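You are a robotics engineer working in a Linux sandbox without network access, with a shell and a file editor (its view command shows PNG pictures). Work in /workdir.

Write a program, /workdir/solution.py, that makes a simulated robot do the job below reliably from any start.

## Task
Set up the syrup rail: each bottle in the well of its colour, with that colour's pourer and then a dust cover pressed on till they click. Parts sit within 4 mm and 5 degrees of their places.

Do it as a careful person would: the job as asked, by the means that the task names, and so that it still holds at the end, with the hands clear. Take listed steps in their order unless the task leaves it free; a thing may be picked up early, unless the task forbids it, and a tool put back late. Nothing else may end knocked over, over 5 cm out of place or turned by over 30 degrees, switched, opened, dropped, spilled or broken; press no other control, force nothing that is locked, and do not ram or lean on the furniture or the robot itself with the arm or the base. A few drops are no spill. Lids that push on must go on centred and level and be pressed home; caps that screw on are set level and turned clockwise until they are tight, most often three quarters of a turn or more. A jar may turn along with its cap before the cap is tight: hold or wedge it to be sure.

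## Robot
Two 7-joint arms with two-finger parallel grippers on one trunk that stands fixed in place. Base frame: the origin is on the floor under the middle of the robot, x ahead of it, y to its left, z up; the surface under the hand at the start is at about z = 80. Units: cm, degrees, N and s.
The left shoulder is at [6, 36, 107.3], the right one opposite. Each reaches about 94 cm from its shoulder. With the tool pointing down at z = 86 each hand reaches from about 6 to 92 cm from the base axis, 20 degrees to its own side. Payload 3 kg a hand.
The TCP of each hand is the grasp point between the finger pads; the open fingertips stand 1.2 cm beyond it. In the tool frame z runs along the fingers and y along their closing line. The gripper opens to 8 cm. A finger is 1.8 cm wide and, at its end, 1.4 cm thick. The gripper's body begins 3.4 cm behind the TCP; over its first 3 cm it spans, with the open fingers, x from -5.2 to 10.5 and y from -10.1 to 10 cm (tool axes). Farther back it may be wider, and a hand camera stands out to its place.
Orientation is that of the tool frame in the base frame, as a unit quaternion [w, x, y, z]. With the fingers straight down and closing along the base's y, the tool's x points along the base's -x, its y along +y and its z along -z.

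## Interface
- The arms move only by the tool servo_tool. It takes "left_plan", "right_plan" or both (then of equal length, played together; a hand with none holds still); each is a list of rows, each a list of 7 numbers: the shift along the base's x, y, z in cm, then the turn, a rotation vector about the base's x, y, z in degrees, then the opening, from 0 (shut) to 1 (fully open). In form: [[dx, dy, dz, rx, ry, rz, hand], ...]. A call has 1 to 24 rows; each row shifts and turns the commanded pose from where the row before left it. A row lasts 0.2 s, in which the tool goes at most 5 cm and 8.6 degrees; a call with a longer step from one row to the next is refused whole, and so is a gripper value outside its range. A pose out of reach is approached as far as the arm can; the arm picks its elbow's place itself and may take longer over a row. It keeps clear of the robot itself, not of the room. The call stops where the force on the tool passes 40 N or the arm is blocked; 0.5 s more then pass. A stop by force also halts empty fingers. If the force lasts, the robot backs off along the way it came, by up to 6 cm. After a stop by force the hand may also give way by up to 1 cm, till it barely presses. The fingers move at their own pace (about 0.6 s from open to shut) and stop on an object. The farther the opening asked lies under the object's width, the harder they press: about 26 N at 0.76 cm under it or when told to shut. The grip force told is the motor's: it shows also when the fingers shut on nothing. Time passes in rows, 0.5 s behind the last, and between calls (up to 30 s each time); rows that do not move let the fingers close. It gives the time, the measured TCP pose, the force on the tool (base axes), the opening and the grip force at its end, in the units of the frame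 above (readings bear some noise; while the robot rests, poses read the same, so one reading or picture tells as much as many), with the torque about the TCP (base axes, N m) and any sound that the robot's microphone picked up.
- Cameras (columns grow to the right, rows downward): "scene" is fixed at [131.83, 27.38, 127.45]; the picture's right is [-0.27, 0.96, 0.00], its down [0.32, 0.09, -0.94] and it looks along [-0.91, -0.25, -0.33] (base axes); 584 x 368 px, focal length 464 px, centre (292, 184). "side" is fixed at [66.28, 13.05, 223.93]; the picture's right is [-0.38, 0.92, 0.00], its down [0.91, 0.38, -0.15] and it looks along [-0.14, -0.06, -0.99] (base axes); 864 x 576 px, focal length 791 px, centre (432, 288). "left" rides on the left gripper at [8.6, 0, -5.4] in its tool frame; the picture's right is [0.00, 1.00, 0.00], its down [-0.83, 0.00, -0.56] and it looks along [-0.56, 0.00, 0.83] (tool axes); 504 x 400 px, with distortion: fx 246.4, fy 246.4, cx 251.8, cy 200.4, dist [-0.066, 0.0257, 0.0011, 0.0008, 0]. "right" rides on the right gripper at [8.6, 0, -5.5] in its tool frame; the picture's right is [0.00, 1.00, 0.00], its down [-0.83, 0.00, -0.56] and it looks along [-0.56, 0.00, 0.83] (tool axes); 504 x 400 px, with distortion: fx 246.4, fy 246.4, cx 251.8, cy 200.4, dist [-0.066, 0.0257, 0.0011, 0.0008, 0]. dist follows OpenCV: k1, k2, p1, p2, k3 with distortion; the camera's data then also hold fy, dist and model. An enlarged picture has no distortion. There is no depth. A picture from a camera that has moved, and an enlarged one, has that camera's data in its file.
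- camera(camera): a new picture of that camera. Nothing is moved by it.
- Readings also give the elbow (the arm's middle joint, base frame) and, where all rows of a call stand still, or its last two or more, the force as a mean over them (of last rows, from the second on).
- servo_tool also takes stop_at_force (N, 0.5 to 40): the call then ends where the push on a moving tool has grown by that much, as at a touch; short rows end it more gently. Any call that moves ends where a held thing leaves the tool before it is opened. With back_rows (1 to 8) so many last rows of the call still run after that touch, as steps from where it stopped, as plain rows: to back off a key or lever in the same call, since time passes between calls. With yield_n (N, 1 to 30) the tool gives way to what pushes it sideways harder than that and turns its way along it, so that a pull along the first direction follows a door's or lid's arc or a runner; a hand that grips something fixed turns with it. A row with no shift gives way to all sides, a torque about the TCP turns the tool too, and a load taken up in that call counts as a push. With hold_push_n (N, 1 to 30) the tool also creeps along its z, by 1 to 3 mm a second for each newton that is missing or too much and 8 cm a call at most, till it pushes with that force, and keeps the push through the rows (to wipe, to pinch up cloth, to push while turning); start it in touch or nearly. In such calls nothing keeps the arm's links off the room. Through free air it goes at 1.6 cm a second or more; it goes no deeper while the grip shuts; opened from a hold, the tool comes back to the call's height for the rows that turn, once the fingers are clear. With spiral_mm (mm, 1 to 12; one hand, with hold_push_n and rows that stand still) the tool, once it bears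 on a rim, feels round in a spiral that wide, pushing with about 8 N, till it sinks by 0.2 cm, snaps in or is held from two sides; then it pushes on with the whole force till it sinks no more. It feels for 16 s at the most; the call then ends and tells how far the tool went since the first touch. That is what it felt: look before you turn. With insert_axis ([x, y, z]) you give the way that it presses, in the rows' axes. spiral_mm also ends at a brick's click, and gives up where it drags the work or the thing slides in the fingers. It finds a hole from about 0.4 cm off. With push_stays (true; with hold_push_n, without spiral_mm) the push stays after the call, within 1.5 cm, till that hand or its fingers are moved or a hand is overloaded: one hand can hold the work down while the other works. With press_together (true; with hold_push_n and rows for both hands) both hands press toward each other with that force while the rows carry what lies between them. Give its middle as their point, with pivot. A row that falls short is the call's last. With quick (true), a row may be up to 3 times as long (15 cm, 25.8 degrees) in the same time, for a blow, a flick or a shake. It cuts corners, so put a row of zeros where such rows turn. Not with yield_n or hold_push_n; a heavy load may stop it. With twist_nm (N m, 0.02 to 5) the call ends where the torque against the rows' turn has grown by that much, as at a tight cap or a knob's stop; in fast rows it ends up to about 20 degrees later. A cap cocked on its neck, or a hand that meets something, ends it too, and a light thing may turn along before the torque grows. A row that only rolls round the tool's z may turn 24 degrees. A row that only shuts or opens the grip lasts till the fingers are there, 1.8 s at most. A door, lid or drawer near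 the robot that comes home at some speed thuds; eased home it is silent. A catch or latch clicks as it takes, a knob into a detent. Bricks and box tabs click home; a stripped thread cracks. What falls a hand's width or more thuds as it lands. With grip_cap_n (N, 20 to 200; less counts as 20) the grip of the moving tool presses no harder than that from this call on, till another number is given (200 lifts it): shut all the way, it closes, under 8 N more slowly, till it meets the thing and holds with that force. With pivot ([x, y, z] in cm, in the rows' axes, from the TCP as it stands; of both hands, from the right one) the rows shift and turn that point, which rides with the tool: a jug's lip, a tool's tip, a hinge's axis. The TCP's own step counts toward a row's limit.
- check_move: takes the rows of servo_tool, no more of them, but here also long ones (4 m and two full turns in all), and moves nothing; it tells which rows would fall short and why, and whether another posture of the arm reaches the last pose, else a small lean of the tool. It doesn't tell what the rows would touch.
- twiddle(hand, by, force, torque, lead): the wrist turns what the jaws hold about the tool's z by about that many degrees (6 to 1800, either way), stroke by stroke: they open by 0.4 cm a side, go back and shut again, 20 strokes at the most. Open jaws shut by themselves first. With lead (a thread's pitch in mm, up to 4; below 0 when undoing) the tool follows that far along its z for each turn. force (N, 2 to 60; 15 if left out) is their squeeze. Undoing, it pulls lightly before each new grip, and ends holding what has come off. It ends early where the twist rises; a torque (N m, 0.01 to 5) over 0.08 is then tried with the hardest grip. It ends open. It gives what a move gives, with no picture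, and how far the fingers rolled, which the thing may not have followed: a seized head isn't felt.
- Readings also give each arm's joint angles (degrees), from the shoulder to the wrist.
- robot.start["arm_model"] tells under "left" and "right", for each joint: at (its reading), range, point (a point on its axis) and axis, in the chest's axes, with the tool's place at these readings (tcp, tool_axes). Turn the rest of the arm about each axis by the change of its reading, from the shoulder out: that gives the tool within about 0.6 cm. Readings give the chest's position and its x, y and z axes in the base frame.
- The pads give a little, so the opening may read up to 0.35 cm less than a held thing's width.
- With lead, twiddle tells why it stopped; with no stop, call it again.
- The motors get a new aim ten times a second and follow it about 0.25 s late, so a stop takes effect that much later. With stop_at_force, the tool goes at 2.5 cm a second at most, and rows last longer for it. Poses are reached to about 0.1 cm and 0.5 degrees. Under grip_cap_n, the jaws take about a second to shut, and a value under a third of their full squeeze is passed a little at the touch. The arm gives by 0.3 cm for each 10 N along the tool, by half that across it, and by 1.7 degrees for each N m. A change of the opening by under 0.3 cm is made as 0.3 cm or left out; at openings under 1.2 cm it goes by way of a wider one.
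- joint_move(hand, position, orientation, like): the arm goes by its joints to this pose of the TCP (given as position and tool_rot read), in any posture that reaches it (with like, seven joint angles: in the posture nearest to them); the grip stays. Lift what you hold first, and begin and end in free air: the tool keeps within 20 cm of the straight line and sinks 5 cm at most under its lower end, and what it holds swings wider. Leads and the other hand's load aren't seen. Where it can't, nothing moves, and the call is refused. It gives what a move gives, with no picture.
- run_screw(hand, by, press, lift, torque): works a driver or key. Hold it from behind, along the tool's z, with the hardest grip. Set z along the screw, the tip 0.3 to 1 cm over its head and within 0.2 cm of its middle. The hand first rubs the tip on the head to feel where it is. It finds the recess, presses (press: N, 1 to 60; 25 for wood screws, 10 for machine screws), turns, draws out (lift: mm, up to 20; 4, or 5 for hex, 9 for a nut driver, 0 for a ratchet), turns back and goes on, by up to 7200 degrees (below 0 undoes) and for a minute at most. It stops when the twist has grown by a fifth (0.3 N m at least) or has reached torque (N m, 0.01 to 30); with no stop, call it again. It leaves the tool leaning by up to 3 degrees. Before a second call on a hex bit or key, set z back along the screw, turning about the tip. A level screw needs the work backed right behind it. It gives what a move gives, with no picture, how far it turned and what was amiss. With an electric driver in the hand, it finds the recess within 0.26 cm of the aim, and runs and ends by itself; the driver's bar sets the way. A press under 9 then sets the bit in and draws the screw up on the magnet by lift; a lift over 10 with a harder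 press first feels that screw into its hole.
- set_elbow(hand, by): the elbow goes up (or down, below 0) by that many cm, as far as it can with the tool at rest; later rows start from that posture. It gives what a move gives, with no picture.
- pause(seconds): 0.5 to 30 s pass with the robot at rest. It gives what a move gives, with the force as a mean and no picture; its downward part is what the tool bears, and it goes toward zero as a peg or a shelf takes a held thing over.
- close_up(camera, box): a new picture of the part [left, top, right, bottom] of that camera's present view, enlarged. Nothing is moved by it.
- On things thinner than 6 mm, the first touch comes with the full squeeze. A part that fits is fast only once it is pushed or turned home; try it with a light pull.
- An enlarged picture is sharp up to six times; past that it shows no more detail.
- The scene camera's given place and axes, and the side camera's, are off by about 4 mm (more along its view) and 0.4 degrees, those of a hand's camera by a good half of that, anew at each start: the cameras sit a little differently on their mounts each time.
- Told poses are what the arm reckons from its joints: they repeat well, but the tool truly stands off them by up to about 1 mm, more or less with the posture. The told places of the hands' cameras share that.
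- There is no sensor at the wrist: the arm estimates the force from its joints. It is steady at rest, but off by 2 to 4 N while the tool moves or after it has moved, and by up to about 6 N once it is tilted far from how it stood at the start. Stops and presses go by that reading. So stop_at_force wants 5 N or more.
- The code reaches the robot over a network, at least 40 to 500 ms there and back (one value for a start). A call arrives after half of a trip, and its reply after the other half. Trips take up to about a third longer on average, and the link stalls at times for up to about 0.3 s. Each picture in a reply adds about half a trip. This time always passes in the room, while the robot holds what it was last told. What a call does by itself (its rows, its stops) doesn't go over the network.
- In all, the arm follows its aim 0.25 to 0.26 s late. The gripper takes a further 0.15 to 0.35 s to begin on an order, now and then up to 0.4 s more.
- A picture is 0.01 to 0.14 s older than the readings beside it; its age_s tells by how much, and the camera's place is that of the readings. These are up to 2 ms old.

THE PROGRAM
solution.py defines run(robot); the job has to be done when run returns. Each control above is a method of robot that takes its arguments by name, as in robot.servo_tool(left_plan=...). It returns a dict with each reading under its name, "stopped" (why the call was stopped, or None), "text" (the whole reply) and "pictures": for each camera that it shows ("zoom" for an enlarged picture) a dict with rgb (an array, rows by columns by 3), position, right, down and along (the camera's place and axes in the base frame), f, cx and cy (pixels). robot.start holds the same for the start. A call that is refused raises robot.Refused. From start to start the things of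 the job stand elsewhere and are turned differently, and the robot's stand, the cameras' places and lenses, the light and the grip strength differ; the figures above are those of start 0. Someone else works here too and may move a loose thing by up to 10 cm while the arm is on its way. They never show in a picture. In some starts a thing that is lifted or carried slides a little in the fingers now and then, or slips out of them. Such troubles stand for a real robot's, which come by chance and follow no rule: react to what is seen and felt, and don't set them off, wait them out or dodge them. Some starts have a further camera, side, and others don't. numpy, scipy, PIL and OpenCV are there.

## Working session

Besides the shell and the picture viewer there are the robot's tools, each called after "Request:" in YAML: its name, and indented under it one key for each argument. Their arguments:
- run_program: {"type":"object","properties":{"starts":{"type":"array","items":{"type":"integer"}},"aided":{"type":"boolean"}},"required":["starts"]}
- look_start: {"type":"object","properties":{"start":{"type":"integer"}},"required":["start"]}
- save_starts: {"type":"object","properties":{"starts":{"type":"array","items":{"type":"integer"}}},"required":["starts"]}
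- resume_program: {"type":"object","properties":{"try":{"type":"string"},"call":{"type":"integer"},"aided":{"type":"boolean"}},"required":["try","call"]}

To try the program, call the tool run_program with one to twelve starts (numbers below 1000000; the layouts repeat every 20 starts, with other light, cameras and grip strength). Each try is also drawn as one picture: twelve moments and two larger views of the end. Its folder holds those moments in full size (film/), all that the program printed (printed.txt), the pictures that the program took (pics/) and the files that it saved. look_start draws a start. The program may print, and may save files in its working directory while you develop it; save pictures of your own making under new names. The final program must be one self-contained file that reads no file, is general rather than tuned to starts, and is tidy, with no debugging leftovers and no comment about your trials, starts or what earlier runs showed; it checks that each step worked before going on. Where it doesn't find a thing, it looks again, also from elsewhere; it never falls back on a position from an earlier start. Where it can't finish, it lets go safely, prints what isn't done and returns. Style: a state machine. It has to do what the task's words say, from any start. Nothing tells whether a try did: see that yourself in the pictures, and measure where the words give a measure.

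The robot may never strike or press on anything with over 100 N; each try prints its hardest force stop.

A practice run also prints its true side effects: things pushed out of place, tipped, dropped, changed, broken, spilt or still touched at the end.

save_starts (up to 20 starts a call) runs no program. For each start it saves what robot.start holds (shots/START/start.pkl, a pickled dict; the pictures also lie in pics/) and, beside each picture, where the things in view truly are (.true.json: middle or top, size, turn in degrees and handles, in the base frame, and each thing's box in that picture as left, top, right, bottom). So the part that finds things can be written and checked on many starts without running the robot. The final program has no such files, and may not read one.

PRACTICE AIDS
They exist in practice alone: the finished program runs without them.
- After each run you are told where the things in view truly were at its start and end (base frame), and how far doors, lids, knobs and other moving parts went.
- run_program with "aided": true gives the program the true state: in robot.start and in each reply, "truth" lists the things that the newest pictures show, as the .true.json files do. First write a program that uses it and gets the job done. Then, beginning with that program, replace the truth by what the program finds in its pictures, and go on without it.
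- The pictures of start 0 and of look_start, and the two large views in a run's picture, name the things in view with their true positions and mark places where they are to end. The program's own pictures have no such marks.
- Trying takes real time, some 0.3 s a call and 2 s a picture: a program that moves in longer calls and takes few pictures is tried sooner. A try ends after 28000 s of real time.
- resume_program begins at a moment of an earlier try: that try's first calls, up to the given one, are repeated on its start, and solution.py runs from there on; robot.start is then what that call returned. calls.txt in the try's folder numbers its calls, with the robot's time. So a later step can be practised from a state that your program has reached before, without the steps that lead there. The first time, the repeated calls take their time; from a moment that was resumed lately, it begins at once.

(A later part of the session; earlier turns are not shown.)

```bash
cd /workdir && cat src/20_vision.py src/30_ground.py
```

```text
# ---------------------------------------------------------------- seeing

def ramp(values, zero, one):
    return np.clip((values - zero) / (one - zero), 0, 1)


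def paints_of(rgb):
    """Maps of how much each pixel looks like each paint, from 0 to 1."""
    rgb = cv2.GaussianBlur(rgb.astype(np.float32), (0, 0), 0.6)
    log = np.log(rgb + 4)
    u, v, light = log[..., 0] - log[..., 1], log[..., 2] - log[..., 1], rgb.max(-1)
    tint, lit = np.hypot(u, v), ramp(light, 35, 70)
    paints = {
        "red": ramp(u, 0.3, 0.55) * ramp(v, -0.35, -0.15) * ramp(u - v, 0.15, 0.4) * lit,
        "yellow": ramp(v + 0.5 * u, -0.3, -0.55) * ramp(u, -0.25, -0.08) * ramp(u, 0.6, 0.4) * lit,
        "green": ramp(v, -0.1, -0.28) * ramp(u, -0.1, -0.35) * lit,
        "purple": ramp(v, 0.16, 0.38) * ramp(u, -0.05, 0.12) * ramp(v - u, -0.2, 0) * lit,
        "pale": 4 * ramp(tint, 0.7, 0) * ramp(light, 20, 110),
        "black": ramp(light, 110, 70) * ramp(u, -0.35, -0.12),
        "cloth": ramp(u, -0.15, -0.25) * ramp(v, -0.25, -0.15) * ramp(light, 25, 40) * ramp(light, 170, 140),
        "glass": log + 2 * (log - log.mean(-1, keepdims=True))}
    for colour in COLOURS:
        paints[colour + " label"] = np.maximum(paints[colour], ramp(tint, 0.38, 0.06) * ramp(light, 110, 150))
    return paints


class View:
    """A picture together with the camera that took it."""

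    def __init__(self, picture, mount=np.zeros(6), fingers=()):
        self.picture = picture
        self.focal = np.array([picture["f"], picture.get("fy", picture["f"])])
        self.centre = np.array([picture["cx"], picture["cy"]]) - 0.5
        self.dist = np.array(picture.get("dist", np.zeros(5)), float)
        self.remount(mount)
        self.paints, self.blurred = paints_of(picture["rgb"]), {}
        self.paints["seen"] = np.ones(picture["rgb"].shape[:2], np.float32)
        for corners in fingers:
            self.blank("seen", corners)

    def blank(self, paint, corners):
        """Wipes a paint off all that lies between the corners."""
        cv2.fillConvexPoly(self.paints[paint], cv2.convexHull(self.project(corners).astype(np.int32)), 0)

    def hide(self, balls):
        """Leaves what the balls cover out of account."""
        for (column, row), radius in zip(self.project(balls[:, :3]), 1.15 * balls[:, 3] * self.scale(balls[:, :3])):
            cv2.circle(self.paints["seen"], (int(column), int(row)), int(radius) + 1, 0, -1)

    def remount(self, mount):
        """Corrects the camera's told place by a shift and a turn in its own axes."""
        axes = np.array([self.picture[key] for key in ("right", "down", "along")], float)
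        self.eye = self.picture["position"] + mount[:3] @ axes
        self.axes = Rotation.from_rotvec(mount[3:], degrees=True).as_matrix() @ axes

    def project(self, points):
        local = (points - self.eye) @ self.axes.T
        flat = local[..., :2] / np.maximum(local[..., 2:], 0.5)
        if self.dist.any():
            k1, k2, p1, p2, k3 = self.dist
            r2 = np.minimum(np.sum(flat * flat, -1, keepdims=True), 3.0)
            flat = flat * (1 + r2 * (k1 + r2 * (k2 + r2 * k3)) + 2 * flat @ [[p2], [p1]]) + r2 * [p2, p1]
        return flat * self.focal + self.centre

    def scale(self, points):
        """Pixels to the cm at each point."""
        return self.focal[0] / np.maximum((points - self.eye) @ self.axes[2], 5.0)

    def shows(self, point):
        """Whether a point is in the picture or close beside it."""
        return np.all(abs(self.project(point) - self.centre) < 1.15 * self.centre)

    def sample(self, paint, pixels, blur=0.0):
        key = paint, round(blur if blur < 4 else 1.4 ** round(np.log(blur) / np.log(1.4)))
        if key not in self.blurred:
            self.blurred[key] = cv2.GaussianBlur(self.paints[paint], (0, 0), key[1]) if key[1] else self.paints[paint]
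        flat = pixels.reshape(-1, 2).astype(np.float32)
        padded = np.resize(flat, (len(flat) // 1024 + 1, 1024, 2))
        values = cv2.remap(self.blurred[key], padded, None, cv2.INTER_LINEAR, borderValue=0)
        return values.reshape(-1, *values.shape[2:])[:len(flat)].reshape(pixels.shape[:-1] + values.shape[2:])


def outline(piece, feet, axes, eye, steps):
    """The outline of a piece in many poses as seen from `eye`: closed lines of points, and which of them count."""
    corners = np.array(piece.corners, float)
    rise = np.sum((eye - feet) * axes, -1, keepdims=True)
    across = eye - feet - rise * axes
    facing = unit(across + 1e-6)
    slopes = np.diff(corners[:, 0]) / np.diff(corners[:, 1])
    limit = (corners[:-1, 0] + slopes * (rise - corners[:-1, 1])) / (np.linalg.norm(across, axis=-1, keepdims=True) + 1e-6)
    lower = np.pi * (rise < corners[0, 1]) * piece.ends[0]
    upper = np.pi * (rise > corners[-1, 1]) * piece.ends[1]
    angles = np.repeat(np.concatenate([lower, np.arccos(np.clip(limit, -1, 1)), upper], -1), 2, -1)[:, 1:-1]
    knots = np.arange(angles.shape[1])
    blend = np.maximum(0, 1 - abs(np.linspace(0, knots[-1], steps * knots[-1] + 1)[:, None] - knots))
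    angles, shape = angles @ blend.T, blend @ np.repeat(corners, 2, 0)
    angles, shape = np.concatenate([angles, -angles[:, ::-1]], -1), np.concatenate([shape, shape[::-1]])
    rim = np.cos(angles)[..., None] * facing[:, None] + np.sin(angles)[..., None] * np.cross(axes, facing)[:, None]
    points = feet[:, None] + shape[:, 1:] * axes[:, None] + shape[:, :1] * rim
    return points, abs(np.sin(angles[:, 1:-1])) > 1e-4


def match(kind, colour, feet, axes, views, slack, steps=12):
    """How well each pose's outline lies on edges in the views, within `slack` cm: from about 0 to 1."""
    total, weights = np.zeros(len(feet)), np.zeros(len(feet))
    for view, piece in itertools.product(views, kind.pieces):
        points, counts = outline(piece, feet, axes, view.eye, steps)
        pixels = view.project(points)
        edges, pixels = (pixels[:, 2:] - pixels[:, :-2]) / 2, pixels[:, 1:-1]
        scale = view.scale(feet + axes * piece.corners[-1][1])[:, None]
        reach = np.maximum(slack * scale, 1.0)
        inward = reach[..., None] * unit(edges[..., ::-1] * [1, -1])
        inside, outside = (view.sample(piece.paint.format(colour), pixels + sign * inward, np.median(reach) / 2)
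                           for sign in (1, -1))
        if piece.paint == "glass":
            contrast = np.tanh(np.linalg.norm(inside - outside, axis=-1) / 1.2)
        else:
            contrast = np.tanh(1.6 * (inside - outside))
        seen = np.minimum(view.sample("seen", pixels + inward), view.sample("seen", pixels - inward))
        lengths = piece.weight * counts * np.linalg.norm(edges, axis=-1)
        lengths /= np.maximum(lengths.sum(1, keepdims=True) / piece.weight, 2 * piece.corners[0][0] * scale)
        total += np.sum(lengths * seen * contrast, 1)
        weights += np.sum(lengths * (0.9 * seen + 0.1), 1)
    return total / np.maximum(weights, 1e-6)


def climb(score, spread, slacks, count):
    """Searches round zero, ever more finely, for the parameters with the best `score(parameters, slack)`."""
    random = np.random.default_rng(0)
    best, spread = np.zeros(len(spread)), np.array(spread, float)
    for slack in slacks:
        tries = best + spread * random.standard_normal((count, len(spread)))
        tries[0] = best
        good = tries[np.argsort(-score(tries, slack))[:count // 7]]
        best, spread = good.mean(0), 0.35 * spread + 0.65 * np.sqrt(good.var(0) + (good.mean(0) - best) ** 2)
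    return best, score(best[None], slacks[-1])[0]


def refine(thing, views, spread=(0.5, 0.5, 0), turn=(0, 0, 0), slack=0.1, detail=12, frame=np.eye(3), pivot=None):
    """The pose near the thing's that fits the views best.

    `spread` (cm) and `turn` (degrees) say how far to seek along and about the axes of `frame`;
    turns are about the height `pivot`."""
    pivot = pivot or thing.kind.mark

    def poses(steps):
        axes = Rotation.from_rotvec(steps[:, 3:] @ frame, degrees=True).apply(thing.axis)
        return thing.at(pivot) + steps[:, :3] @ frame - pivot * axes, axes

    def score(steps, now):
        return match(thing.kind, thing.colour, *poses(steps), views, now, detail)

    freedom = np.count_nonzero([*spread, *turn])
    slacks = np.r_[np.geomspace(max(0.7 * max(spread), slack), slack, 2 + 2 * freedom), [slack] * (1 + freedom)]
    best, value = climb(score, [*spread, *turn], slacks, 14 * (1 + freedom))
    feet, axes = poses(best[None])
    return replace(thing, foot=feet[0], axis=axes[0], score=value)


def share(paint, points, radius, views):
    """How much of the paint shows round each point, on average over the views that see it."""
    total, count = 0.0, 0.01
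    for view in views:
        pixels = view.project(points)
        seen = view.sample("seen", pixels)
        total = total + seen * view.sample(paint, pixels, 0.7 * radius * np.median(view.scale(points)))
        count = count + seen
    return total / count


def search(kind, colour, views, places, lying=False, most=6):
    """The poses, at or near the places, in which the views may show such a thing, the likeliest first."""
    rise, paint = kind.radius if lying else kind.mark, kind.paint.format(colour)
    marks = np.concatenate([places + (TABLE + stand + rise) * UP for stand in kind.stands])
    if lying or kind is not BOTTLE:     # an upright bottle shows too little of its colour from above
        blobs = share(paint, marks, kind.radius, views) - share(paint, marks, 3 * kind.radius, views)
        marks = marks[np.argsort(-blobs)[:min(np.count_nonzero(blobs > 0.02), int(2000 / kind.radius))]]
    if not len(marks):
        return []
    ways = heading(np.arange(0.0, 360, 20)) if lying else [UP]
    axes, marks = np.repeat(ways, len(marks), 0), np.tile(marks, (len(ways), 1))
    feet, slack = marks - kind.mark * axes, 0.35 * kind.radius
    scores = np.concatenate([match(kind, colour, feet[i:i + 1000], axes[i:i + 1000], views, slack, 3)
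                             for i in range(0, len(feet), 1000)])
    found, least = [], max(0.05, 0.3 * scores.max())
    while len(found) < most and scores.max() > least:
        best = np.argmax(scores)
        scores[(apart(marks, marks[best]) < (1.5 + lying) * kind.radius) & (axes @ axes[best] > 0)] = 0
        showing = [view for view in views if view.shows(marks[best])]
        found.append(refine(Thing(kind, colour, feet[best], axes[best]), showing, (slack, slack, 0), (0, 0, 10 * lying), 0.25, 5))
    for view in views:
        view.blurred.clear()
    return sorted(found, key=lambda thing: -thing.score)


def merit(thing, views):
    """A found thing's score, less for what fits by chance more easily: lying poses, and outlines on the dark cloth."""
    cloth = share("cloth", at_height(thing.mark, TABLE)[None], 3 * thing.kind.radius, views)[0]
    return thing.score * (1 if thing.upright else 0.75) * (1 - 0.35 * cloth * (thing.kind is COVER))


def rail_corners(wells):
    """The corners of the plate that carries the wells, with a little to spare."""
    feet = np.array([well.foot for well in wells])
    along = unit(feet[np.argmax(apart(feet, feet[0]))] - feet[0])
    ends, sides, levels = combinations((-17.2, 17.2), (-5.4, 5.4), (-0.8, 0))
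    return feet.mean(0) + np.outer(ends, along) + np.outer(sides, np.cross(UP, along)) + np.outer(levels, UP)


def rack_under(things):
    """Balls that fill the rack, if the pourers stand in it."""
    feet = np.array([thing.foot for thing in things if thing.kind is POURER and thing.upright])
    if len(feet) < len(COLOURS) or pdist(feet).max() > 20:
        return np.zeros((0, 4))
    first, last = feet[list(np.unravel_index(np.argmax(cdist(feet, feet)), (len(feet), len(feet))))]
    return np.array([[*at_height(first + way * (last - first), TABLE + 1.3), 2.2] for way in np.linspace(-0.1, 1.1, 12)])


def from_above(thing, view, reach):
    """The upright thing as a view from above shows it, within `reach` of where it is thought to be."""
    seen = replace(thing, kind=replace(thing.kind, pieces=thing.kind.top))
    feet = grid_round(thing.foot, reach, 0.2) + thing.foot[2] * UP
    seen.foot = feet[np.argmax(match(seen.kind, seen.colour, feet, np.tile(UP, (len(feet), 1)), [view], 0.2, 8))]
    return replace(refine(seen, [view], (0.15, 0.15, 0.3), slack=0.05), kind=thing.kind)


def bend_of(pourer, view):
    """The azimuth of a pourer's bent spout, which hides part of its collar from above."""
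    ways = heading(np.arange(0.0, 360, 10))
    return azimuth(-view.sample(pourer.colour, view.project(pourer.at(3.5) + 0.95 * ways), 1) @ ways)


def label_colour(bottle, views):
    """The colour that shows most on a bottle's label."""
    turns, heights = combinations(np.arange(0.0, 360, 15), (5.6, 7.0, 8.5, 9.9))
    normals = Rotation.align_vectors(bottle.axis, UP)[0].apply(heading(turns))
    points = bottle.foot + heights[:, None] * bottle.axis + BOTTLE.radius * normals
    votes = Counter()
    for view, colour in itertools.product(views, COLOURS):
        facing = excess(np.sum(unit(view.eye - points) * normals, 1), 0.1)
        votes[colour] += facing @ view.sample(colour, view.project(points))
    return max(votes, key=votes.get)


def find_wells(views, places):
    """The four wells: the likeliest choice of one of each colour that stands in an even row, or none."""
    best = []
    for wells in itertools.product(*(search(WELL, colour, views, places) for colour in COLOURS)):
        feet = np.array([well.foot for well in wells])
        even = np.allclose(np.sort(pdist(feet)), WELL_PITCH * np.array([1, 1, 1, 2, 2, 3]), atol=1.5)
        if even and sum(well.score for well in wells) > sum(well.score for well in best):
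            best = list(wells)
    return best


def calibrate(views, wells):
    """The error of a hand camera's mount, from its views of the wells from many sides.  Corrects views and wells."""
    mount = np.zeros(6)
    for spread in (0.4, 0.1):
        sightings = []
        for view, (index, well) in itertools.product(views, enumerate(wells)):
            rim = well.at(WELL.height) + WELL.radius * heading(np.arange(0.0, 360, 45))
            if view.sample("seen", view.project(rim)).min() > 0.99:
                fit = refine(well, [view], (spread, spread, 0), slack=0.06)
                if fit.score > 0.35:
                    sightings.append((view, index, view.project(fit.mark), view.scale(fit.foot)))
        if len(sightings) < 2 * len(views):
            raise Trouble("too few clear views of the wells")

        def misfits(values):
            for view in views:
                view.remount(values[:6])
            marks = [at_height(place, wells[0].mark[2]) for place in values[6:].reshape(-1, 2)]
            errors = [(view.project(marks[index]) - pixel) / scale / 0.05 for view, index, pixel, scale in sightings]
            return np.concatenate([*errors, values[:6] / 0.25])

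        values = optimize.least_squares(misfits, np.concatenate([mount, *(well.foot[:2] for well in wells)]), loss="soft_l1").x
        misfits(values)
        mount = values[:6]
        for well, place in zip(wells, values[6:].reshape(-1, 2)):
            well.foot[:2] = place
    return mount


# ---------------------------------------------------------------- the table

class Ground:
    """A map of how far each spot of the table is from the edge of the bare cloth."""

    STEP = 1.5

    def __init__(self, views):
        grid = np.mgrid[20:100:self.STEP, -80:80:self.STEP, TABLE:TABLE + 1]
        self.shape, self.spots = grid.shape[1:3], grid.reshape(3, -1).T
        self.cloth = ndimage.binary_opening(self.see_cloth(views, 0))
        self.room = self.STEP * ndimage.distance_transform_edt(self.cloth).ravel()
        self.links = KDTree(self.spots).query_pairs(2.3 * self.STEP, output_type="ndarray").T

    def see_cloth(self, views, height):
        """For the points at a height over the spots: whether the cloth is seen through them, in two views if possible."""
        pixels = [view.project(self.spots + height * UP) for view in views]
        votes = sum(view.sample("cloth", at, 2) > 0.7 for view, at in zip(views, pixels))
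        seen = sum(view.sample("seen", at) > 0.5 for view, at in zip(views, pixels))
        return (votes > (seen > 3)).reshape(self.shape)

    def clutter(self, views, known):
        """Balls that fill whatever stands on the cloth or behind it, away from the known things."""
        solid = ~self.cloth & np.logical_or.accumulate(self.cloth) & ndimage.binary_dilation(self.cloth, iterations=2)
        solid &= (self.distance_to(known) > 6).reshape(self.shape)
        points = np.zeros((0, 3))
        for height in np.arange(1.5, 15, 3):
            solid &= ~self.see_cloth(views, height)
            points = np.r_[points, self.spots[solid.ravel()] + height * UP]
        points = points[np.unique(points // 3, axis=0, return_index=True)[1]]
        return np.column_stack([points, np.full(len(points), 1.8)])

    def distance_to(self, balls):
        return np.min(cdist(self.spots[:, :2], balls[:, :2]) - balls[:, 3], 1, initial=99.0)

    def free_spots(self, near, balls, most=10):
        """Spots with bare cloth all round them, near a point and spread out."""
        room = np.minimum(self.room, self.distance_to(balls))
        cost, spots = apart(self.spots, near) + 6 * excess(9, room) + 999 * (room < 3.5), []
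        while len(spots) < most and cost.min() < 999:
            spots.append(self.spots[np.argmin(cost)])
            cost[apart(self.spots, spots[-1]) < 5] = 999
        return np.array(spots).reshape(-1, 3)

    def route(self, start, goal, tall, radius, shoulder):
        """Points every few cm from start to goal: round the `tall` balls, within easy reach, and over bare cloth."""
        reach = apart(self.spots, shoulder)
        toll = (1 + 6 * np.exp(-(self.room / 4) ** 2) + 10 * excess(radius + 3.5, self.distance_to(tall))
                + excess(reach, 68) ** 2 + excess(38, reach))
        rows, columns = self.links
        costs = apart(self.spots[rows], self.spots[columns]) * (toll[rows] + toll[columns])
        first, last = (np.argmin(apart(self.spots, end)) for end in (start, goal))
        graph = sparse.csr_matrix((costs, (rows, columns)), (len(toll), len(toll)))
        onward = sparse.csgraph.dijkstra(graph, directed=False, indices=last, return_predecessors=True)[1]
        line, here = [start[:2]], first
        while here != last and onward[here] != last:
            here = onward[here]
            line.append(self.spots[here, :2])
        line = np.array(line + [goal[:2]])
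        line[1:-1] = (line[:-2] + 2 * line[1:-1] + line[2:]) / 4
        along = np.r_[0, np.cumsum(apart(line[1:], line[:-1]))]
        steps = np.linspace(0, along[-1], int(along[-1] / 3.5) + 2)
        return np.column_stack([np.interp(steps, along, line[:, 0]), np.interp(steps, along, line[:, 1]), 0 * steps])
```

```bash
cd /workdir && cat src/40_arm.py src/50_plan.py
```

```text
# ---------------------------------------------------------------- the arms

YAWS = np.arange(-340.0, 341, 10)
NEVER = 1000.0                      # the cost of a pose that won't do


class Arm:
    """One arm with its camera: its readings, a model of its posture, and its moves."""

    UPPER, FORE, FORE_BEND, WRIST_BACK, WRIST_ASIDE, WRIST_RADIUS = 32.66, 39.28, np.radians(12.1), 20.7, 8.8, 7.0

    def __init__(self, robot, name):
        self.robot, self.name = robot, name
        self.side = 1 if name == "left" else -1
        start = robot.start
        self.shoulder = np.array(start["chest position"]) + start["arm_model"][name]["point"][0]
        self.roll_range = start["arm_model"][name]["range"][6]
        self.home = np.array([*(self.shoulder + [26, 18 * self.side, 11]), 90 * self.side, 0, 0])
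        self.read(start)
        self.easy_joints = self.joints
        self.opening = min(self.gap, 8.0)
        self.clicked = False
        self.load = None            # the held part, in the tool's frame
        self.mount = np.zeros(6)    # the error of the camera's told place
        picture = start["pictures"][name]
        self.eye = self.rotation.inv().apply(picture["position"] - self.pose[:3])
        self.camera_pitch = np.degrees(np.arccos(self.rotation.apply(UP) @ picture["along"]))

    def read(self, reply):
        w, x, y, z = reply[self.name + "_tool_rot"]
        self.rotation = Rotation.from_quat([x, y, z, w])
        self.gap = reply[self.name + "_finger_gap"]
        self.elbow = np.array(reply[self.name + "_elbow"])
        self.pose = pose_of(reply[self.name + "_position"], self.rotation)
        self.joints = np.array(reply[self.name + "_joint angles"])
        self.pose[3] += 360 * self.side * round((self.joints[6] - self.posture(self.pose[None])[-1][0]) / 360)

    def take(self, part):
        """Notes how a part sits in the hand; the fingers have centred it between them."""
        foot, axis = self.rotation.inv().apply([part.foot - self.pose[:3], part.axis]) * [1, 0, 1]
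        self.load = replace(part, foot=foot, axis=unit(axis))

    @property
    def load_pitch(self):
        """The hand's pitch at which the held part is upright."""
        return np.degrees(np.arctan2(self.load.axis[0], -self.load.axis[2]))

    def holding(self, feet, yaws):
        """Hand poses that stand the held part upright at `feet`."""
        return pitched(self.load.foot, feet, yaws, self.load_pitch)

    def held(self, pose=None):
        """The held part as it stands now, or in another hand pose."""
        pose = self.pose if pose is None else pose
        return replace(self.load, foot=pose[:3] + attitude(pose).apply(self.load.foot), axis=attitude(pose).apply(self.load.axis))

    # ---- what poses cost

    def posture(self, poses):
        """Wrist, elbow, stretch and the three wrist angles for an array of poses, with the elbow up."""
        fingers = attitude(poses).apply(UP)
        flange = poses[:, :3] - self.WRIST_BACK * fingers - self.shoulder
        forearm = unit(unit(flange * [1, 1, 0]) - 0.3 * UP)
        for _ in range(8):
            aside = unit(forearm - fingers * np.sum(forearm * fingers, 1, keepdims=True))
            wrist = flange - self.WRIST_ASIDE * aside
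            stretch = np.linalg.norm(wrist, axis=1)
            corner = np.arccos(np.clip((self.FORE ** 2 + stretch ** 2 - self.UPPER ** 2) / (2 * self.FORE * stretch), -1, 1))
            slope = (np.arcsin(wrist[:, 2] / stretch) - corner)[:, None]
            outward = unit(wrist * [1, 1, 0])
            forearm = outward * np.cos(slope - self.FORE_BEND) + UP * np.sin(slope - self.FORE_BEND)
        elbow = wrist - self.FORE * (outward * np.cos(slope) + UP * np.sin(slope))
        twist = np.degrees(np.arccos(np.clip(np.sum(unit(np.cross(forearm, fingers)) * np.cross(UP, outward), 1), -1, 1)))
        bend = np.degrees(np.arccos(np.clip(np.sum(forearm * fingers, 1), -1, 1)))
        neutral = azimuth(outward) + wrap(azimuth(leaning(poses[:, 4:]).inv().apply(aside)) - azimuth(outward))
        roll = self.side * (poses[:, 3] - neutral) - 180
        return wrist + self.shoulder, elbow + self.shoulder, stretch, twist, bend, roll

    def strain(self, poses):
        """How awkward each pose is for the arm."""
        _, _, stretch, twist, bend, roll = self.posture(poses)
        spare = np.minimum(roll - self.roll_range[0], self.roll_range[1] - roll)
        cost = ((excess(stretch, 63) / 3) ** 2 + (excess(32, stretch) / 4) ** 2 + (excess(28, bend) / 8) ** 2
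                + (twist / 60) ** 2 + (excess(40, spare) / 20) ** 2)
        return cost + NEVER * ((stretch > 70.5) | (spare < 12) | (twist > 125) | (bend > 150))

    def clearance(self, poses, balls, gap=None):
        """The least distance of hand, wrist and load from the balls and from the table, in each pose."""
        boxes, turns = hand_boxes(self.opening if gap is None else max(gap, self.gap)), attitude(poses).as_matrix()
        balls = balls[np.all((balls[:, :3] > poses[:, :3].min(0) - 30) & (balls[:, :3] < poses[:, :3].max(0) + 30), 1)]
        least = box_clearance(poses, boxes, balls)
        least = np.minimum(least, poses[:, 2] - TABLE + np.min(turns[:, 2] @ corners_of(boxes[4:]).reshape(-1, 3).T, 1))
        riders = [(self.posture(poses)[0], self.WRIST_RADIUS)]
        riders += [(poses[:, :3] + turns @ ball[:3], ball[3]) for ball in (self.load.balls if self.load else ())]
        for centres, radius in riders:
            others = np.min(cdist(centres, balls[:, :3]) - balls[:, 3], 1, initial=99.0)
            least = np.minimum(least, np.minimum(others, centres[:, 2] - TABLE - BOARD) - radius)
        return least

    def viewpoint(self, point, distance, slants, balls, pitches=np.arange(0.0, 46, 5), aims=(-26, -4), shun=None):
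        """The easiest pose for a look at a point, along a line that slants from the upright by one of `slants`.

        `aims` says how far below the middle of the picture the point may be; yaws near `shun` are avoided."""
        choices = np.array(combinations(YAWS, pitches, slants, (0, 2, 4, 7, 11)))
        aim = choices[1] + choices[2] - self.camera_pitch
        yaws, pitches, slants, farther = choices[:, (aim >= aims[0]) & (aim <= aims[1])]
        sight = np.cos(np.radians(slants))[:, None] * UP + np.sin(np.radians(slants))[:, None] * heading(yaws)
        poses = pitched(self.eye, point + (distance + farther)[:, None] * sight, yaws, pitches)
        offsets = balls[:, :3] - point
        along = sight @ offsets.T
        beside = np.sqrt(excess(np.sum(offsets ** 2, 1), along ** 2)) - balls[:, 3]
        hidden = np.any((along > 3) & (beside < 2) & (np.hypot(*offsets[:, :2].T) > 2), 1)
        cost = (self.strain(poses) + NEVER * (poses[:, 2] < SAFE) + 5 * hidden + farther / 5
                + ((pitches + slants - self.camera_pitch - np.mean(aims)) / 20) ** 2
                + abs(yaws - self.pose[3]) / 150 + apart(poses, self.pose) / 50)
        if shun is not None:
            cost += 10 * (abs(wrap(yaws - shun)) < 35)
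        possible = cost < NEVER
        if possible.any():
            cost[possible] += crowding(self.clearance(poses[possible], balls) - 1)
        if cost.min() >= NEVER:
            raise Trouble("the %s camera cannot get a view" % self.name)
        return poses[np.argmin(cost)]

    # ---- moving

    def rows(self, pose, goal, speed):
        count = int(max(1, np.ceil(np.linalg.norm(goal[:3] - pose[:3]) / (0.2 * speed)),
                        np.ceil((abs(goal[3] - pose[3]) + np.linalg.norm(goal[4:] - pose[4:])) / 8)))
        poses = np.linspace(pose, goal, count + 1)
        turns = attitude(poses)
        turns = (turns[1:] * turns[:-1].inv()).as_rotvec(degrees=True)
        return np.column_stack([np.diff(poses[:, :3], axis=0), turns, np.full(count, self.opening / 8)]).tolist()

    def move(self, *goals, speed=20.0, force=None, rest=0):
        """Goes through the poses at `speed` (cm/s).  Returns whether a touch of `force` ended the move."""
        rows, poses = [], [self.pose, *goals]
        for pose, goal in zip(poses, goals):
            rows += self.rows(pose, goal, speed)
        rows += [[0, 0, 0, 0, 0, 0, self.opening / 8]] * rest
        for first in range(0, len(rows), 24):
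            if self.servo(rows[first:first + 24], **({"stop_at_force": force} if force else {})):
                if force:
                    return True
                raise Trouble("the %s hand met something" % self.name)
        return False

    def servo(self, rows, **options):
        return self.heed(self.robot.servo_tool(**{self.name + "_plan": rows}, **options))

    def heed(self, reply):
        """Takes in the reply to a move.  Returns whether the move was stopped."""
        self.read(reply)
        self.clicked |= any(word in str(reply.get("heard")) for word in ("snap", "click"))
        if self.load and (self.gap < 0.4 or "left the tool" in (reply["stopped"] or "")):
            part, self.load = self.load, None
            raise Dropped("the %s slipped out of the %s hand" % (part, self.name))
        if any("out of reach" in key for key in reply):
            raise FellShort("the %s arm fell short" % self.name)
        return bool(reply["stopped"])

    def set_opening(self, opening):
        self.opening = min(opening, 8.0)
        self.move(rest=4)

    def rise(self, z, speed=20.0):
        """Goes straight up to a height, or as near to it as the arm can."""
        if z > self.pose[2] + 0.1:
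            with suppress(FellShort):
                self.move(no_lower(self.pose, z), speed=speed)

    def raise_elbow(self):
        """Brings the arm back into the posture that the costs assume."""
        sag = self.posture(self.pose[None])[1][0, 2] - self.elbow[2]
        if sag > 2.5:
            with suppress(FellShort):
                self.heed(self.robot.set_elbow(hand=self.name, by=float(sag)))

    def travel(self, goal, balls, lowest=0.0):
        """Goes to a pose by the lowest clear way: up if need be, across, and down."""
        for z in max(min(self.pose[2], goal[2]), lowest) + np.arange(0.0, 40):
            out, back = no_lower(self.pose, z), no_lower(goal, z)
            if self.clearance(np.linspace(out, back, 40), balls, self.opening).min() > 1.5:
                break
        else:
            raise Trouble("the %s hand has no clear way" % self.name)
        self.rise(z)
        self.move(back, rest=1)
        self.raise_elbow()
        if back[2] > goal[2]:
            self.move(goal, rest=1)

    def go_home(self, balls):
        if np.linalg.norm(self.pose - self.home) > 2:
            self.travel(self.home, balls, TABLE + 25)

    def unwind(self, balls):
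        """If the shoulder's joints have wound up against each other, goes home and straightens them."""
        if max(abs(self.joints[[0, 2]])) > 100:
            self.go_home(balls)
            self.heed(self.robot.joint_move(hand=self.name, position=self.pose[:3].tolist(), like=self.easy_joints.tolist(),
                                            orientation=np.roll(self.rotation.as_quat(), 1).tolist()))

    # ---- looking

    def view(self, picture):
        fingers = corners_of(hand_boxes(self.gap)[:4] + [[-0.15], [0.15]])
        return View(picture, self.mount, self.pose[:3] + fingers @ self.rotation.as_matrix().T)

    def look(self):
        return self.view(self.robot.camera(camera=self.name)["pictures"][self.name])

    def look_closely(self, wide, thing, margin):
        """An enlarged view of the part of a wide view that shows a thing and `margin` cm round it."""
        balls = thing.balls
        pixels, radii = wide.project(balls[:, :3]), ((balls[:, 3] + margin) * wide.scale(balls[:, :3]))[:, None]
        size = np.array(wide.picture["rgb"].shape[1::-1])
        low, high = np.clip((pixels - radii).min(0), 0, size - 40), np.clip((pixels + radii).max(0), 40, size)
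        return self.view(self.robot.close_up(camera=self.name, box=[int(value) for value in (*low, *high)])["pictures"]["zoom"])


# ---------------------------------------------------------------- planning

@dataclass
class Plan:
    """How an arm takes a part and stands it up elsewhere."""
    cost: float
    arm: Arm
    pick: np.ndarray
    place: np.ndarray


def crowding(clearance):
    return 2 * excess(2, clearance) ** 2 + NEVER * (clearance < 0.1)


def grasps(part):
    """The ways to take a part: hand poses, their cost, and the hand's pitch when the part is upright."""
    point = part.at(part.grip[0])
    if part.upright:
        askew = 0 if part.bend is None else 2 * np.sin(np.radians(YAWS - part.bend)) ** 2
        for pitch in np.arange(0.0, part.kind.most_pitch + 1, 5):
            yield pitched(PAD, point, YAWS, pitch), askew + 2 * (pitch / part.kind.most_pitch) ** 2, pitch
        return
    point[2] = max(point[2], TABLE + 1.55)
    slope = np.degrees(np.arcsin(part.axis[2]))
    for way, lean in itertools.product((1, -1), np.arange(0.0, 51, 5)):
        yaws = azimuth(way * part.axis) + np.array([-360, 0, 360])
        yield pitched(PAD, point, yaws, -way * lean), 0, way * (90 - lean - slope)


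def end_costs(arm, poses, balls, gap):
    """What each pose costs as the lower end of a way down."""
    cost = np.maximum(arm.strain(poses), arm.strain(shifted(poses, 10 * UP)))
    possible = cost < NEVER
    if possible.any():
        cost[possible] += crowding(arm.clearance(poses[possible], balls, gap))
    return cost


def best_plan(arms, part, feet, near_pick, near_place):
    """The cheapest plan that brings the part's foot to one of `feet`, the earlier ones preferred, or None."""
    best, gap = None, part.grip[1] + part.kind.opening
    ranks, yaws = combinations(np.arange(len(feet)), YAWS)
    for arm, (picks, pick_costs, pitch) in itertools.product(arms if len(feet) else (), grasps(part)):
        pick_costs = pick_costs + end_costs(arm, picks, near_pick, gap)
        pick_costs += NEVER * (box_clearance(picks, hand_boxes(gap)[4:], part.balls) < 0)
        if pick_costs.min() >= NEVER:
            continue
        places = pitched(PAD, feet[ranks] + part.grip[0] * UP, yaws, pitch)
        place_costs = end_costs(arm, places, near_place, gap) + 0.3 * ranks
        i, j = combinations(np.argsort(pick_costs)[:10], np.argsort(place_costs)[:10])
        between = [arm.strain(shifted(picks[i] + part_way * (places[j] - picks[i]), 10 * UP)) for part_way in (0.25, 0.5, 0.75)]
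        costs = pick_costs[i] + place_costs[j] + np.max(between, 0) + abs(picks[i, 3] - places[j, 3]) / 90
        k = np.argmin(costs)
        if costs[k] < (best.cost if best else NEVER):
            best = Plan(costs[k], arm, picks[i[k]], places[j[k]])
    return best
```

```bash
cd /workdir && cat src/60_job.py
```

```text
# ---------------------------------------------------------------- the job

class State(Enum):
    SURVEY = "survey"
    CALIBRATE = "calibrate"
    TAKE_STOCK = "take_stock"
    CHOOSE = "choose"
    LOCATE = "locate"
    PICK = "pick"
    CARRY = "carry"
    AIM = "aim"
    INSERT = "insert"
    PRESS = "press"
    RELEASE = "release"
    PUT_DOWN = "put_down"
    TRACE = "trace"
    RECOVER = "recover"
    INSPECT = "inspect"
    FINISH = "finish"
    END = "end"


class Job:
    """The state machine.  Each state is a method that returns the next state, or raises Trouble."""

    MOST_TRIES = 10                 # for one part
    MOST_TROUBLES = 40

    def __init__(self, robot):
        self.robot = robot
        self.arms = [Arm(robot, name) for name in ("left", "right")]
        self.stacks = {}            # for each colour: its well and the parts that are home in it
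        self.loose = []             # the other parts, as last seen
        self.fixtures = np.zeros((0, 4))  # balls that fill the rack and whatever else stands about
        self.mistaken = deque(maxlen=3)  # what looked like a part from afar, but not from near by
        self.views, self.ground = {}, None
        self.calibrated = set()
        self.colour = self.part = self.plan = self.width = None
        self.lost = False
        self.to_seat = False        # whether the plan leads to the part's seat, or only to a free spot
        self.tries, self.surveys, self.troubles = Counter(), 0, 0

    def run(self):
        state = State.SURVEY
        while state is not State.END:
            try:
                state = getattr(self, state.value)()
            except (Trouble, self.robot.Refused) as trouble:
                print("Trouble in state %s: %s" % (state.name, trouble))
                self.troubles += 1
                if self.troubles > self.MOST_TROUBLES:
                    state = State.FINISH
                else:
                    state = State.TRACE if isinstance(trouble, Dropped) else State.RECOVER
        self.report()

    def report(self):
        undone = ["%s of the %s well" % (kind.name, colour) for colour in COLOURS
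                  for kind in STACK[max(len(self.stacks.get(colour, ())), 1):]]
        print("Not done: " + ", ".join(undone) if undone else "The syrup rail is set up.")

    # ---- what is where

    @property
    def stack(self):
        return self.stacks[self.colour]

    @property
    def wells(self):
        return [stack[0] for stack in self.stacks.values()]

    def balls(self, *leaving_out):
        things = itertools.chain(self.loose, *self.stacks.values())
        return np.r_[self.fixtures, balls_of(thing for thing in things if thing not in leaving_out)]

    def seated(self, kind):
        """A part of this kind as it would stand on the present stack."""
        foot = at_height(self.stack[-1].foot, self.stack[0].foot[2] + kind.seat)
        return Thing(kind, None if kind is COVER else self.colour, foot)

    def reachable(self, kind):
        """Places on the table that an arm can get at, close enough together for a search for such a thing."""
        places = grid_round(np.zeros(3), 100, 0.43 * kind.radius)
        distances = np.min([apart(places, arm.shoulder) for arm in self.arms], 0)
        return places[(distances < 82) & (places[:, 0] > 34) & (abs(places[:, 1]) < 70)]

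    def use(self, arm):
        """Makes room for one arm."""
        for other in self.arms:
            if other is not arm:
                other.go_home(self.balls())
        self.arm = arm
        arm.unwind(self.balls())

    def look_at(self, thing, slants, distance=22.0, margin=2.5, **options):
        """Moves the camera to look at a thing.  Returns a wide view and a close one."""
        self.arm.travel(self.arm.viewpoint(thing.mark, distance, slants, self.balls(), **options), self.balls())
        wide = self.arm.look()
        return wide, self.arm.look_closely(wide, thing, margin)

    def plan_for(self, part, arms):
        """Plans the part's way to its seat, or failing that, to a free spot from which it can be taken anew."""
        self.plan = None
        if part.upright:
            self.plan = best_plan(arms, part, self.seated(part.kind).foot[None], self.balls(part), self.balls(part, *self.stack))
        self.to_seat = self.plan is not None
        if not self.to_seat:
            near = self.stack[0].foot if part.upright else part.foot
            self.plan = best_plan(arms, part, self.ground.free_spots(near, self.balls(part)), self.balls(part), self.balls(part))
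        if not self.plan:
            raise Trouble("no hand can get at the %s" % part)

    # ---- the states: getting to know the table

    def survey(self):
        """Looks the table over from above, each time from other places, and finds the rail."""
        shift = min(self.surveys, 1) * 7 * heading(137.0 * self.surveys)
        self.surveys, self.lost = self.surveys + 1, False
        for arm in sorted(self.arms, key=lambda arm: arm is not self.arm):
            self.use(arm)
            self.views[arm] = []
            for ahead, aside in ((46, 10), (58, -6), (60, -26), (44, -18)):
                point = at_height(arm.shoulder + [ahead, aside * arm.side, 0], TABLE) + shift
                arm.travel(arm.viewpoint(point, 42, (-10, 0), self.balls()), self.balls(), TABLE + 28)
                self.views[arm].append(arm.look())
        wells = find_wells(sum(self.views.values(), []), self.reachable(WELL))
        for well in wells:
            stack = self.stacks.setdefault(well.colour, [well])
            if apart(well.foot, stack[0].foot) > 1:
                for thing in stack:
                    thing.foot[:2] = well.foot[:2]
        if not self.stacks:
            raise Trouble("the rail is not to be seen")
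        return State.CALIBRATE

    def calibrate(self):
        """Finds the error of each camera's mount by turning the hand above the wells."""
        for arm in sorted(set(self.arms) - self.calibrated, key=lambda arm: arm is not self.arm):
            self.use(arm)
            near, second, *_ = sorted(self.wells, key=lambda well: apart(well.foot, arm.shoulder))
            outward = at_height(second.foot - arm.shoulder, 0)
            point = arm.shoulder + unit(outward) * min(np.linalg.norm(outward), 68)
            across = wrap(2 * azimuth(second.foot - near.foot) + 180) / 2
            views = []
            for turn, height in ((0, 32), (0, 20), (90, 20), (180, 20), (180, 30)):
                yaw = across + arm.side * turn
                arm.travel(np.array([*at_height(point, TABLE + height), yaw, 0, 0]), self.balls(), TABLE + 20)
                views.append(arm.look())
            arm.mount = calibrate(views, self.wells)
            arm.rise(TABLE + 30)
            for view in self.views[arm]:
                view.remount(arm.mount)
            self.calibrated.add(arm)
        return State.TAKE_STOCK

    def take_stock(self):
        """Finds the parts that are not home yet in the survey's views."""
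        views, placed = sum(self.views.values(), []), sum(self.stacks.values(), [])
        first_time, self.ground = not self.ground, Ground(views)
        for view in views:
            view.hide(balls_of(placed))
            view.blank("pale", rail_corners(self.wells))
        wanted = Counter((kind, None if kind is COVER else colour) for colour, stack in self.stacks.items()
                         for kind in STACK[len(stack):])
        found = []
        for (kind, colour), lying in itertools.product(wanted, (False, True)):
            places = self.reachable(kind)
            places = places[cdist(places[:, :2], [well.foot[:2] for well in self.wells]).min(1) > WELL.radius + 1]
            found += search(kind, colour, views, places, lying, 4 + 3 * wanted[kind, colour])
        self.loose = []
        for thing in sorted(found, key=lambda thing: -merit(thing, views)):
            if wanted[thing.kind, thing.colour] and self.believable(thing, views, placed + self.loose):
                wanted[thing.kind, thing.colour] -= 1
                self.loose.append(thing)
        if first_time:
            self.fixtures = np.r_[self.ground.clutter(views, self.balls()), rack_under(self.loose)]
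        return State.CHOOSE

    def believable(self, thing, views, others):
        """Whether a find can be a part, and has not been looked at in vain already."""
        return (merit(thing, views) > 0.2 and not any(thing.overlaps(other) for other in others)
                and not np.any(apart(self.fixtures[self.fixtures[:, 2] > TABLE + 4], thing.mark) < 2)
                and not any(thing.kind is other.kind and apart(thing.mark, other.mark) < 2 for other in self.mistaken)
                and (thing.kind is not BOTTLE or label_colour(thing, views) == thing.colour))

    # ---- the states: bringing one part home

    def choose(self):
        """Picks the next part: the lowest layer first, and in it the well that is farthest from the parts."""
        open_colours = [colour for colour, stack in self.stacks.items()
                        if len(stack) < len(STACK) and self.tries[colour, len(stack)] < self.MOST_TRIES]
        if not open_colours:
            return State.INSPECT
        layer = min(len(self.stacks[colour]) for colour in open_colours)
        supply = [thing for thing in self.loose if thing.kind is STACK[layer]]
        self.colour = max((colour for colour in open_colours if len(self.stacks[colour]) == layer),
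                          key=lambda colour: sum(apart(self.stacks[colour][0].foot, thing.foot) for thing in supply))
        self.tries[self.colour, layer] += 1
        parts = [thing for thing in supply if thing.colour in (self.colour, None)]
        if not parts:
            self.mistaken.clear()
            return State.SURVEY
        self.part = min(parts, key=lambda thing: apart(thing.foot, self.stack[0].foot) + 50 * (not thing.upright))
        try:
            self.plan_for(self.part, self.arms)
            self.use(self.plan.arm)
        except Trouble:
            self.use(min(self.arms, key=lambda arm: apart(arm.shoulder, self.part.foot)))
        return State.LOCATE

    def locate(self):
        """Looks closely at the part, at a slant and from straight above, and plans its way."""
        guess = self.part
        views = [self.look_at(guess, slants, 28 if guess.kind is BOTTLE else 22)[1] for slants in ((-25, 25), (0,))]
        places = grid_round(guess.mark, 2.5, 0.4)
        found = search(guess.kind, guess.colour, views, places, False, 2) + search(guess.kind, guess.colour, views, places, True, 3)
        found = [refine(thing, views, (0.2, 0.2, 0.3), (0, 0, 0) if thing.upright else (3, 3, 3), 0.08) for thing in found]
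        part = max((thing for thing in found if abs(thing.balls[0, 2] - thing.balls[0, 3] - TABLE - 0.7) < 1.5),
                   key=lambda thing: merit(thing, views), default=replace(guess, score=0))
        if part.upright and part.score:
            part.foot[2] = TABLE + min(part.kind.stands, key=lambda stand: abs(TABLE + stand - part.foot[2]))
            if apart(part.foot, guess.foot) > 0.8:
                views[1] = self.look_at(part, (0,), 28 if guess.kind is BOTTLE else 22)[1]
            seen = from_above(part, views[1], 0.6)
            part = replace(seen, foot=at_height(seen.foot, part.foot[2]), bend=bend_of(seen, views[1]) if seen.kind is POURER else None)
        self.loose.remove(guess)
        if part.score < 0.42 or (part.kind is BOTTLE and label_colour(part, views) != part.colour):
            self.mistaken.append(guess)
            return State.SURVEY
        self.part = part
        self.loose.append(part)
        self.plan_for(part, [self.arm])
        return State.PICK

    def check_place(self, part, view):
        """Raises Trouble if the part is no longer where it was seen."""
        fit = refine(part, [view], (0.3, 0.3, 0))
        if fit.score < 0.1 or apart(fit.foot, part.foot) > 1.0:
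            raise Trouble("the %s has been moved" % part)

    def pick(self):
        """Comes down round the part, feeling for anything in the way, and grips it."""
        arm, part = self.arm, self.part
        width = part.grip[1]
        arm.opening = width + part.kind.opening
        above = no_lower(self.plan.pick, np.max(part.balls[:, 2] + part.balls[:, 3]) + 2.2)
        arm.travel(above, self.balls())
        self.check_place(part, arm.look())
        if arm.move(self.plan.pick, speed=5, force=9, rest=1) and arm.pose[2] > self.plan.pick[2] + 0.6:
            raise Trouble("something is in the way of the fingers")
        arm.set_opening(0)
        if abs(arm.gap - width) > 0.4:
            arm.set_opening(width + part.kind.opening)
            raise Trouble("the fingers did not get the %s" % part)
        arm.take(part)
        arm.clicked = False
        self.loose.remove(part)
        self.width = arm.gap
        if apart(part.foot, self.stack[-1].foot) < 1:
            return State.PRESS
        return State.CARRY if self.to_seat else State.PUT_DOWN

    def carry_to(self, goal, spare=0.0):
        """Carries the upright part to a hand pose, round tall things and no higher than it has to."""
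        arm, balls = self.arm, self.balls()
        lowest = max(TABLE + 2.5, SAFE - arm.pose[2] + arm.held().foot[2]) + spare
        tall = balls[balls[:, 2] + balls[:, 3] > lowest + 4]
        line = self.ground.route(arm.held().foot, arm.held(goal).foot, tall, arm.load.kind.radius, arm.shoulder)
        poses = arm.holding(line + lowest * UP, np.linspace(arm.pose[3], goal[3], len(line)))
        lifts = np.arange(0.0, 30)
        clear = np.array([arm.clearance(shifted(poses, lift * UP), balls, 0) > 1.4 + spare for lift in lifts])
        poses[:, 2] += ndimage.maximum_filter1d(lifts[np.argmax(clear, 0)], 3)
        arm.rise(poses[0, 2], 12)
        arm.move(*poses[1:])
        arm.travel(goal, balls)

    def check_hold(self, view):
        """Sees whether the part still sits right in the fingers; allows for a bottle that has swung there."""
        arm, held = self.arm, self.arm.held()
        if abs(arm.gap - self.width) > 0.25:
            raise Trouble("the %s has slid in the fingers" % held)
        if held.kind is BOTTLE:
            fit = refine(held, [view], (0.15, 0.15, 0.2), (0, 5, 0), frame=arm.rotation.as_matrix().T, pivot=held.grip[0])
            if apart(fit.foot, held.foot) > 0.35:
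                arm.take(fit)

    def viewpoint_on_stack(self, shun=None):
        """A pose from which the top of the stack is seen from above, past the held part."""
        target, arm = self.stack[-1], self.arm
        if arm.load.kind is BOTTLE:
            return arm.viewpoint(target.mark, 25, (6, 1, -4, -9), self.balls(), (arm.load_pitch,), (-30, -20), shun)
        return arm.viewpoint(target.mark, 21 + (target.kind is BOTTLE) * 6, (0,), self.balls(), aims=(-24, -8), shun=shun)

    def carry(self):
        self.carry_to(self.viewpoint_on_stack())
        return State.AIM

    def aim(self):
        """Looks at the top of the stack from above, and at the part in the hand."""
        arm, target = self.arm, self.stack[-1]
        for again in (False, True):
            if again:
                arm.travel(self.viewpoint_on_stack(arm.pose[3]), self.balls())
            wide = arm.look()
            self.check_hold(wide)
            seen = from_above(target, arm.look_closely(wide, target, 1.5), 1.2)
            if seen.score > 0.4:
                target.foot[:2] = seen.foot[:2]
                return State.INSERT
        self.lost = True
        raise Trouble("the %s is not where it was" % target)

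    def insert(self):
        """Lowers the part into its seat; if it lands on the rim, tries again a little to each side."""
        arm, kind = self.arm, self.arm.load.kind
        home = arm.holding(self.seated(kind).foot, self.plan.place[3:4])[0]
        top = np.max(balls_of(self.stack) @ [0, 0, 1, 1]) - self.seated(kind).foot[2]
        arm.travel(shifted(home, (top + 1.7) * UP), self.balls())
        for offset in (0 * UP, *(kind.play * heading(home[3] + np.array([0, 180, 90, 270])))):
            arm.move(no_lower(shifted(home, offset), arm.pose[2]), speed=3, rest=1)
            if not arm.move(shifted(home, offset + (kind.entry + 0.6) * UP), speed=5, force=10):
                arm.move(shifted(home, offset - 0.6 * UP), speed=1.5, force=12)
            if arm.clicked or arm.pose[2] < home[2] + 0.55 * kind.entry:
                self.plan.place = shifted(home, offset)
                return State.PRESS if kind.clicks else State.RELEASE
            arm.move(shifted(arm.pose, 0.8 * UP), speed=5)
        raise Trouble("the %s does not go in" % arm.load)

    def press(self):
        """Presses the part down till it clicks."""
        arm = self.arm
        for force, depth in ((26, 1.8), (30, 2.5), (34, 3.2)):
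            if not arm.clicked:
                arm.move(shifted(self.plan.place, -depth * UP), speed=1.5, force=force)
        if not arm.clicked:
            raise Trouble("the %s does not click" % arm.load)
        return State.RELEASE

    def let_go(self):
        arm = self.arm
        part, arm.load = arm.held(), None
        arm.set_opening(arm.gap + part.kind.opening)
        arm.rise(part.at(part.kind.height)[2] + 3.5, 12)
        return part

    def release(self):
        """Lets go of the part, which is home."""
        kind = self.arm.load.kind
        if self.arm.held().foot[2] > self.seated(kind).foot[2] + 0.5 and not self.arm.clicked:
            raise Trouble("the %s is not down" % self.arm.load)
        self.stack.append(self.seated(kind))
        self.let_go()
        return State.CHOOSE

    # ---- the states: when something went wrong

    def put_down(self):
        """Stands the held part on a free spot of the cloth."""
        arm, plan, balls = self.arm, self.plan, self.balls()
        if self.to_seat:
            spots = self.ground.free_spots(arm.held().foot, balls)
            ranks, yaws = combinations(np.arange(len(spots)), YAWS)
            poses = arm.holding(spots[ranks], yaws)
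            costs = end_costs(arm, shifted(poses, 3 * UP), balls, arm.gap + 2) + 0.3 * ranks + abs(yaws - arm.pose[3]) / 90
            plan.place, self.to_seat = poses[np.argmin(costs)], False
        above = shifted(plan.place, 4 * UP)
        if arm.held().upright:
            self.carry_to(above, 1.5)
        else:
            arm.move(shifted(arm.pose, 3 * UP), speed=8)
            arm.travel(above, balls, TABLE + 14)
        arm.move(shifted(plan.place, -1.0 * UP), speed=2, force=7)
        part = self.let_go()
        self.loose.append(replace(part, foot=at_height(part.foot, TABLE), axis=UP, bend=None))
        return State.SURVEY if self.lost else State.CHOOSE

    def seat_score(self, part):
        """How well the part shows in its seat, in the better of two views at a slant."""
        score = 0.0
        for shun in (None, self.arm):
            view = self.look_at(part, (-25, 25), 26, shun=shun and self.arm.pose[3])[1]
            fit = refine(part, [view], (0.2, 0.2, 0.3))
            score = max(score, fit.score * (apart(fit.foot, part.foot) < 0.8))
            if score > 0.45:
                break
        return score

    def trace(self):
        """After a drop: sees whether the part has fallen into its seat, and else looks for it on the table."""
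        arm, part = self.arm, self.seated(self.part.kind)
        arm.set_opening(arm.gap + 4)
        arm.rise(max(arm.pose[2] + 6, TABLE + 28), 10)
        self.mistaken.clear()
        if not self.to_seat or self.seat_score(part) < 0.45:
            return State.SURVEY
        if arm.clicked or not part.kind.clicks:
            self.stack.append(part)
            return State.CHOOSE
        self.part, self.plan.pick = part, self.plan.place
        self.loose.append(part)
        return State.PICK

    def recover(self):
        """Backs away upwards, and frees the hand if it holds something."""
        arm = self.arm
        if arm.load:
            arm.rise(arm.pose[2] + 3, 8)
            return State.PUT_DOWN
        arm.rise(TABLE + 28)
        return State.CHOOSE if len(self.calibrated) == len(self.arms) and self.ground else State.SURVEY

    # ---- the states: the end

    def inspect(self):
        """Looks whether each cover is still on."""
        for stack in self.stacks.values():
            if len(stack) == len(STACK):
                self.use(min(self.arms, key=lambda arm: apart(arm.shoulder, stack[0].foot) - 8 * (arm is self.arm)))
                if self.seat_score(stack[-1]) < 0.3:
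                    stack.pop()
                    return State.SURVEY
        return State.FINISH

    def finish(self):
        """Sets down whatever is still held, and takes the hands away."""
        if self.arm.load:
            with suppress(Trouble, self.robot.Refused):
                self.arm.move(shifted(self.arm.pose, (TABLE - 1 - self.arm.held().foot[2]) * UP), speed=3, force=7)
            with suppress(Trouble, self.robot.Refused):
                self.let_go()
        for arm in self.arms:
            with suppress(Trouble, self.robot.Refused):
                arm.go_home(self.balls())
        return State.END


def run(robot):
    Job(robot).run()
```

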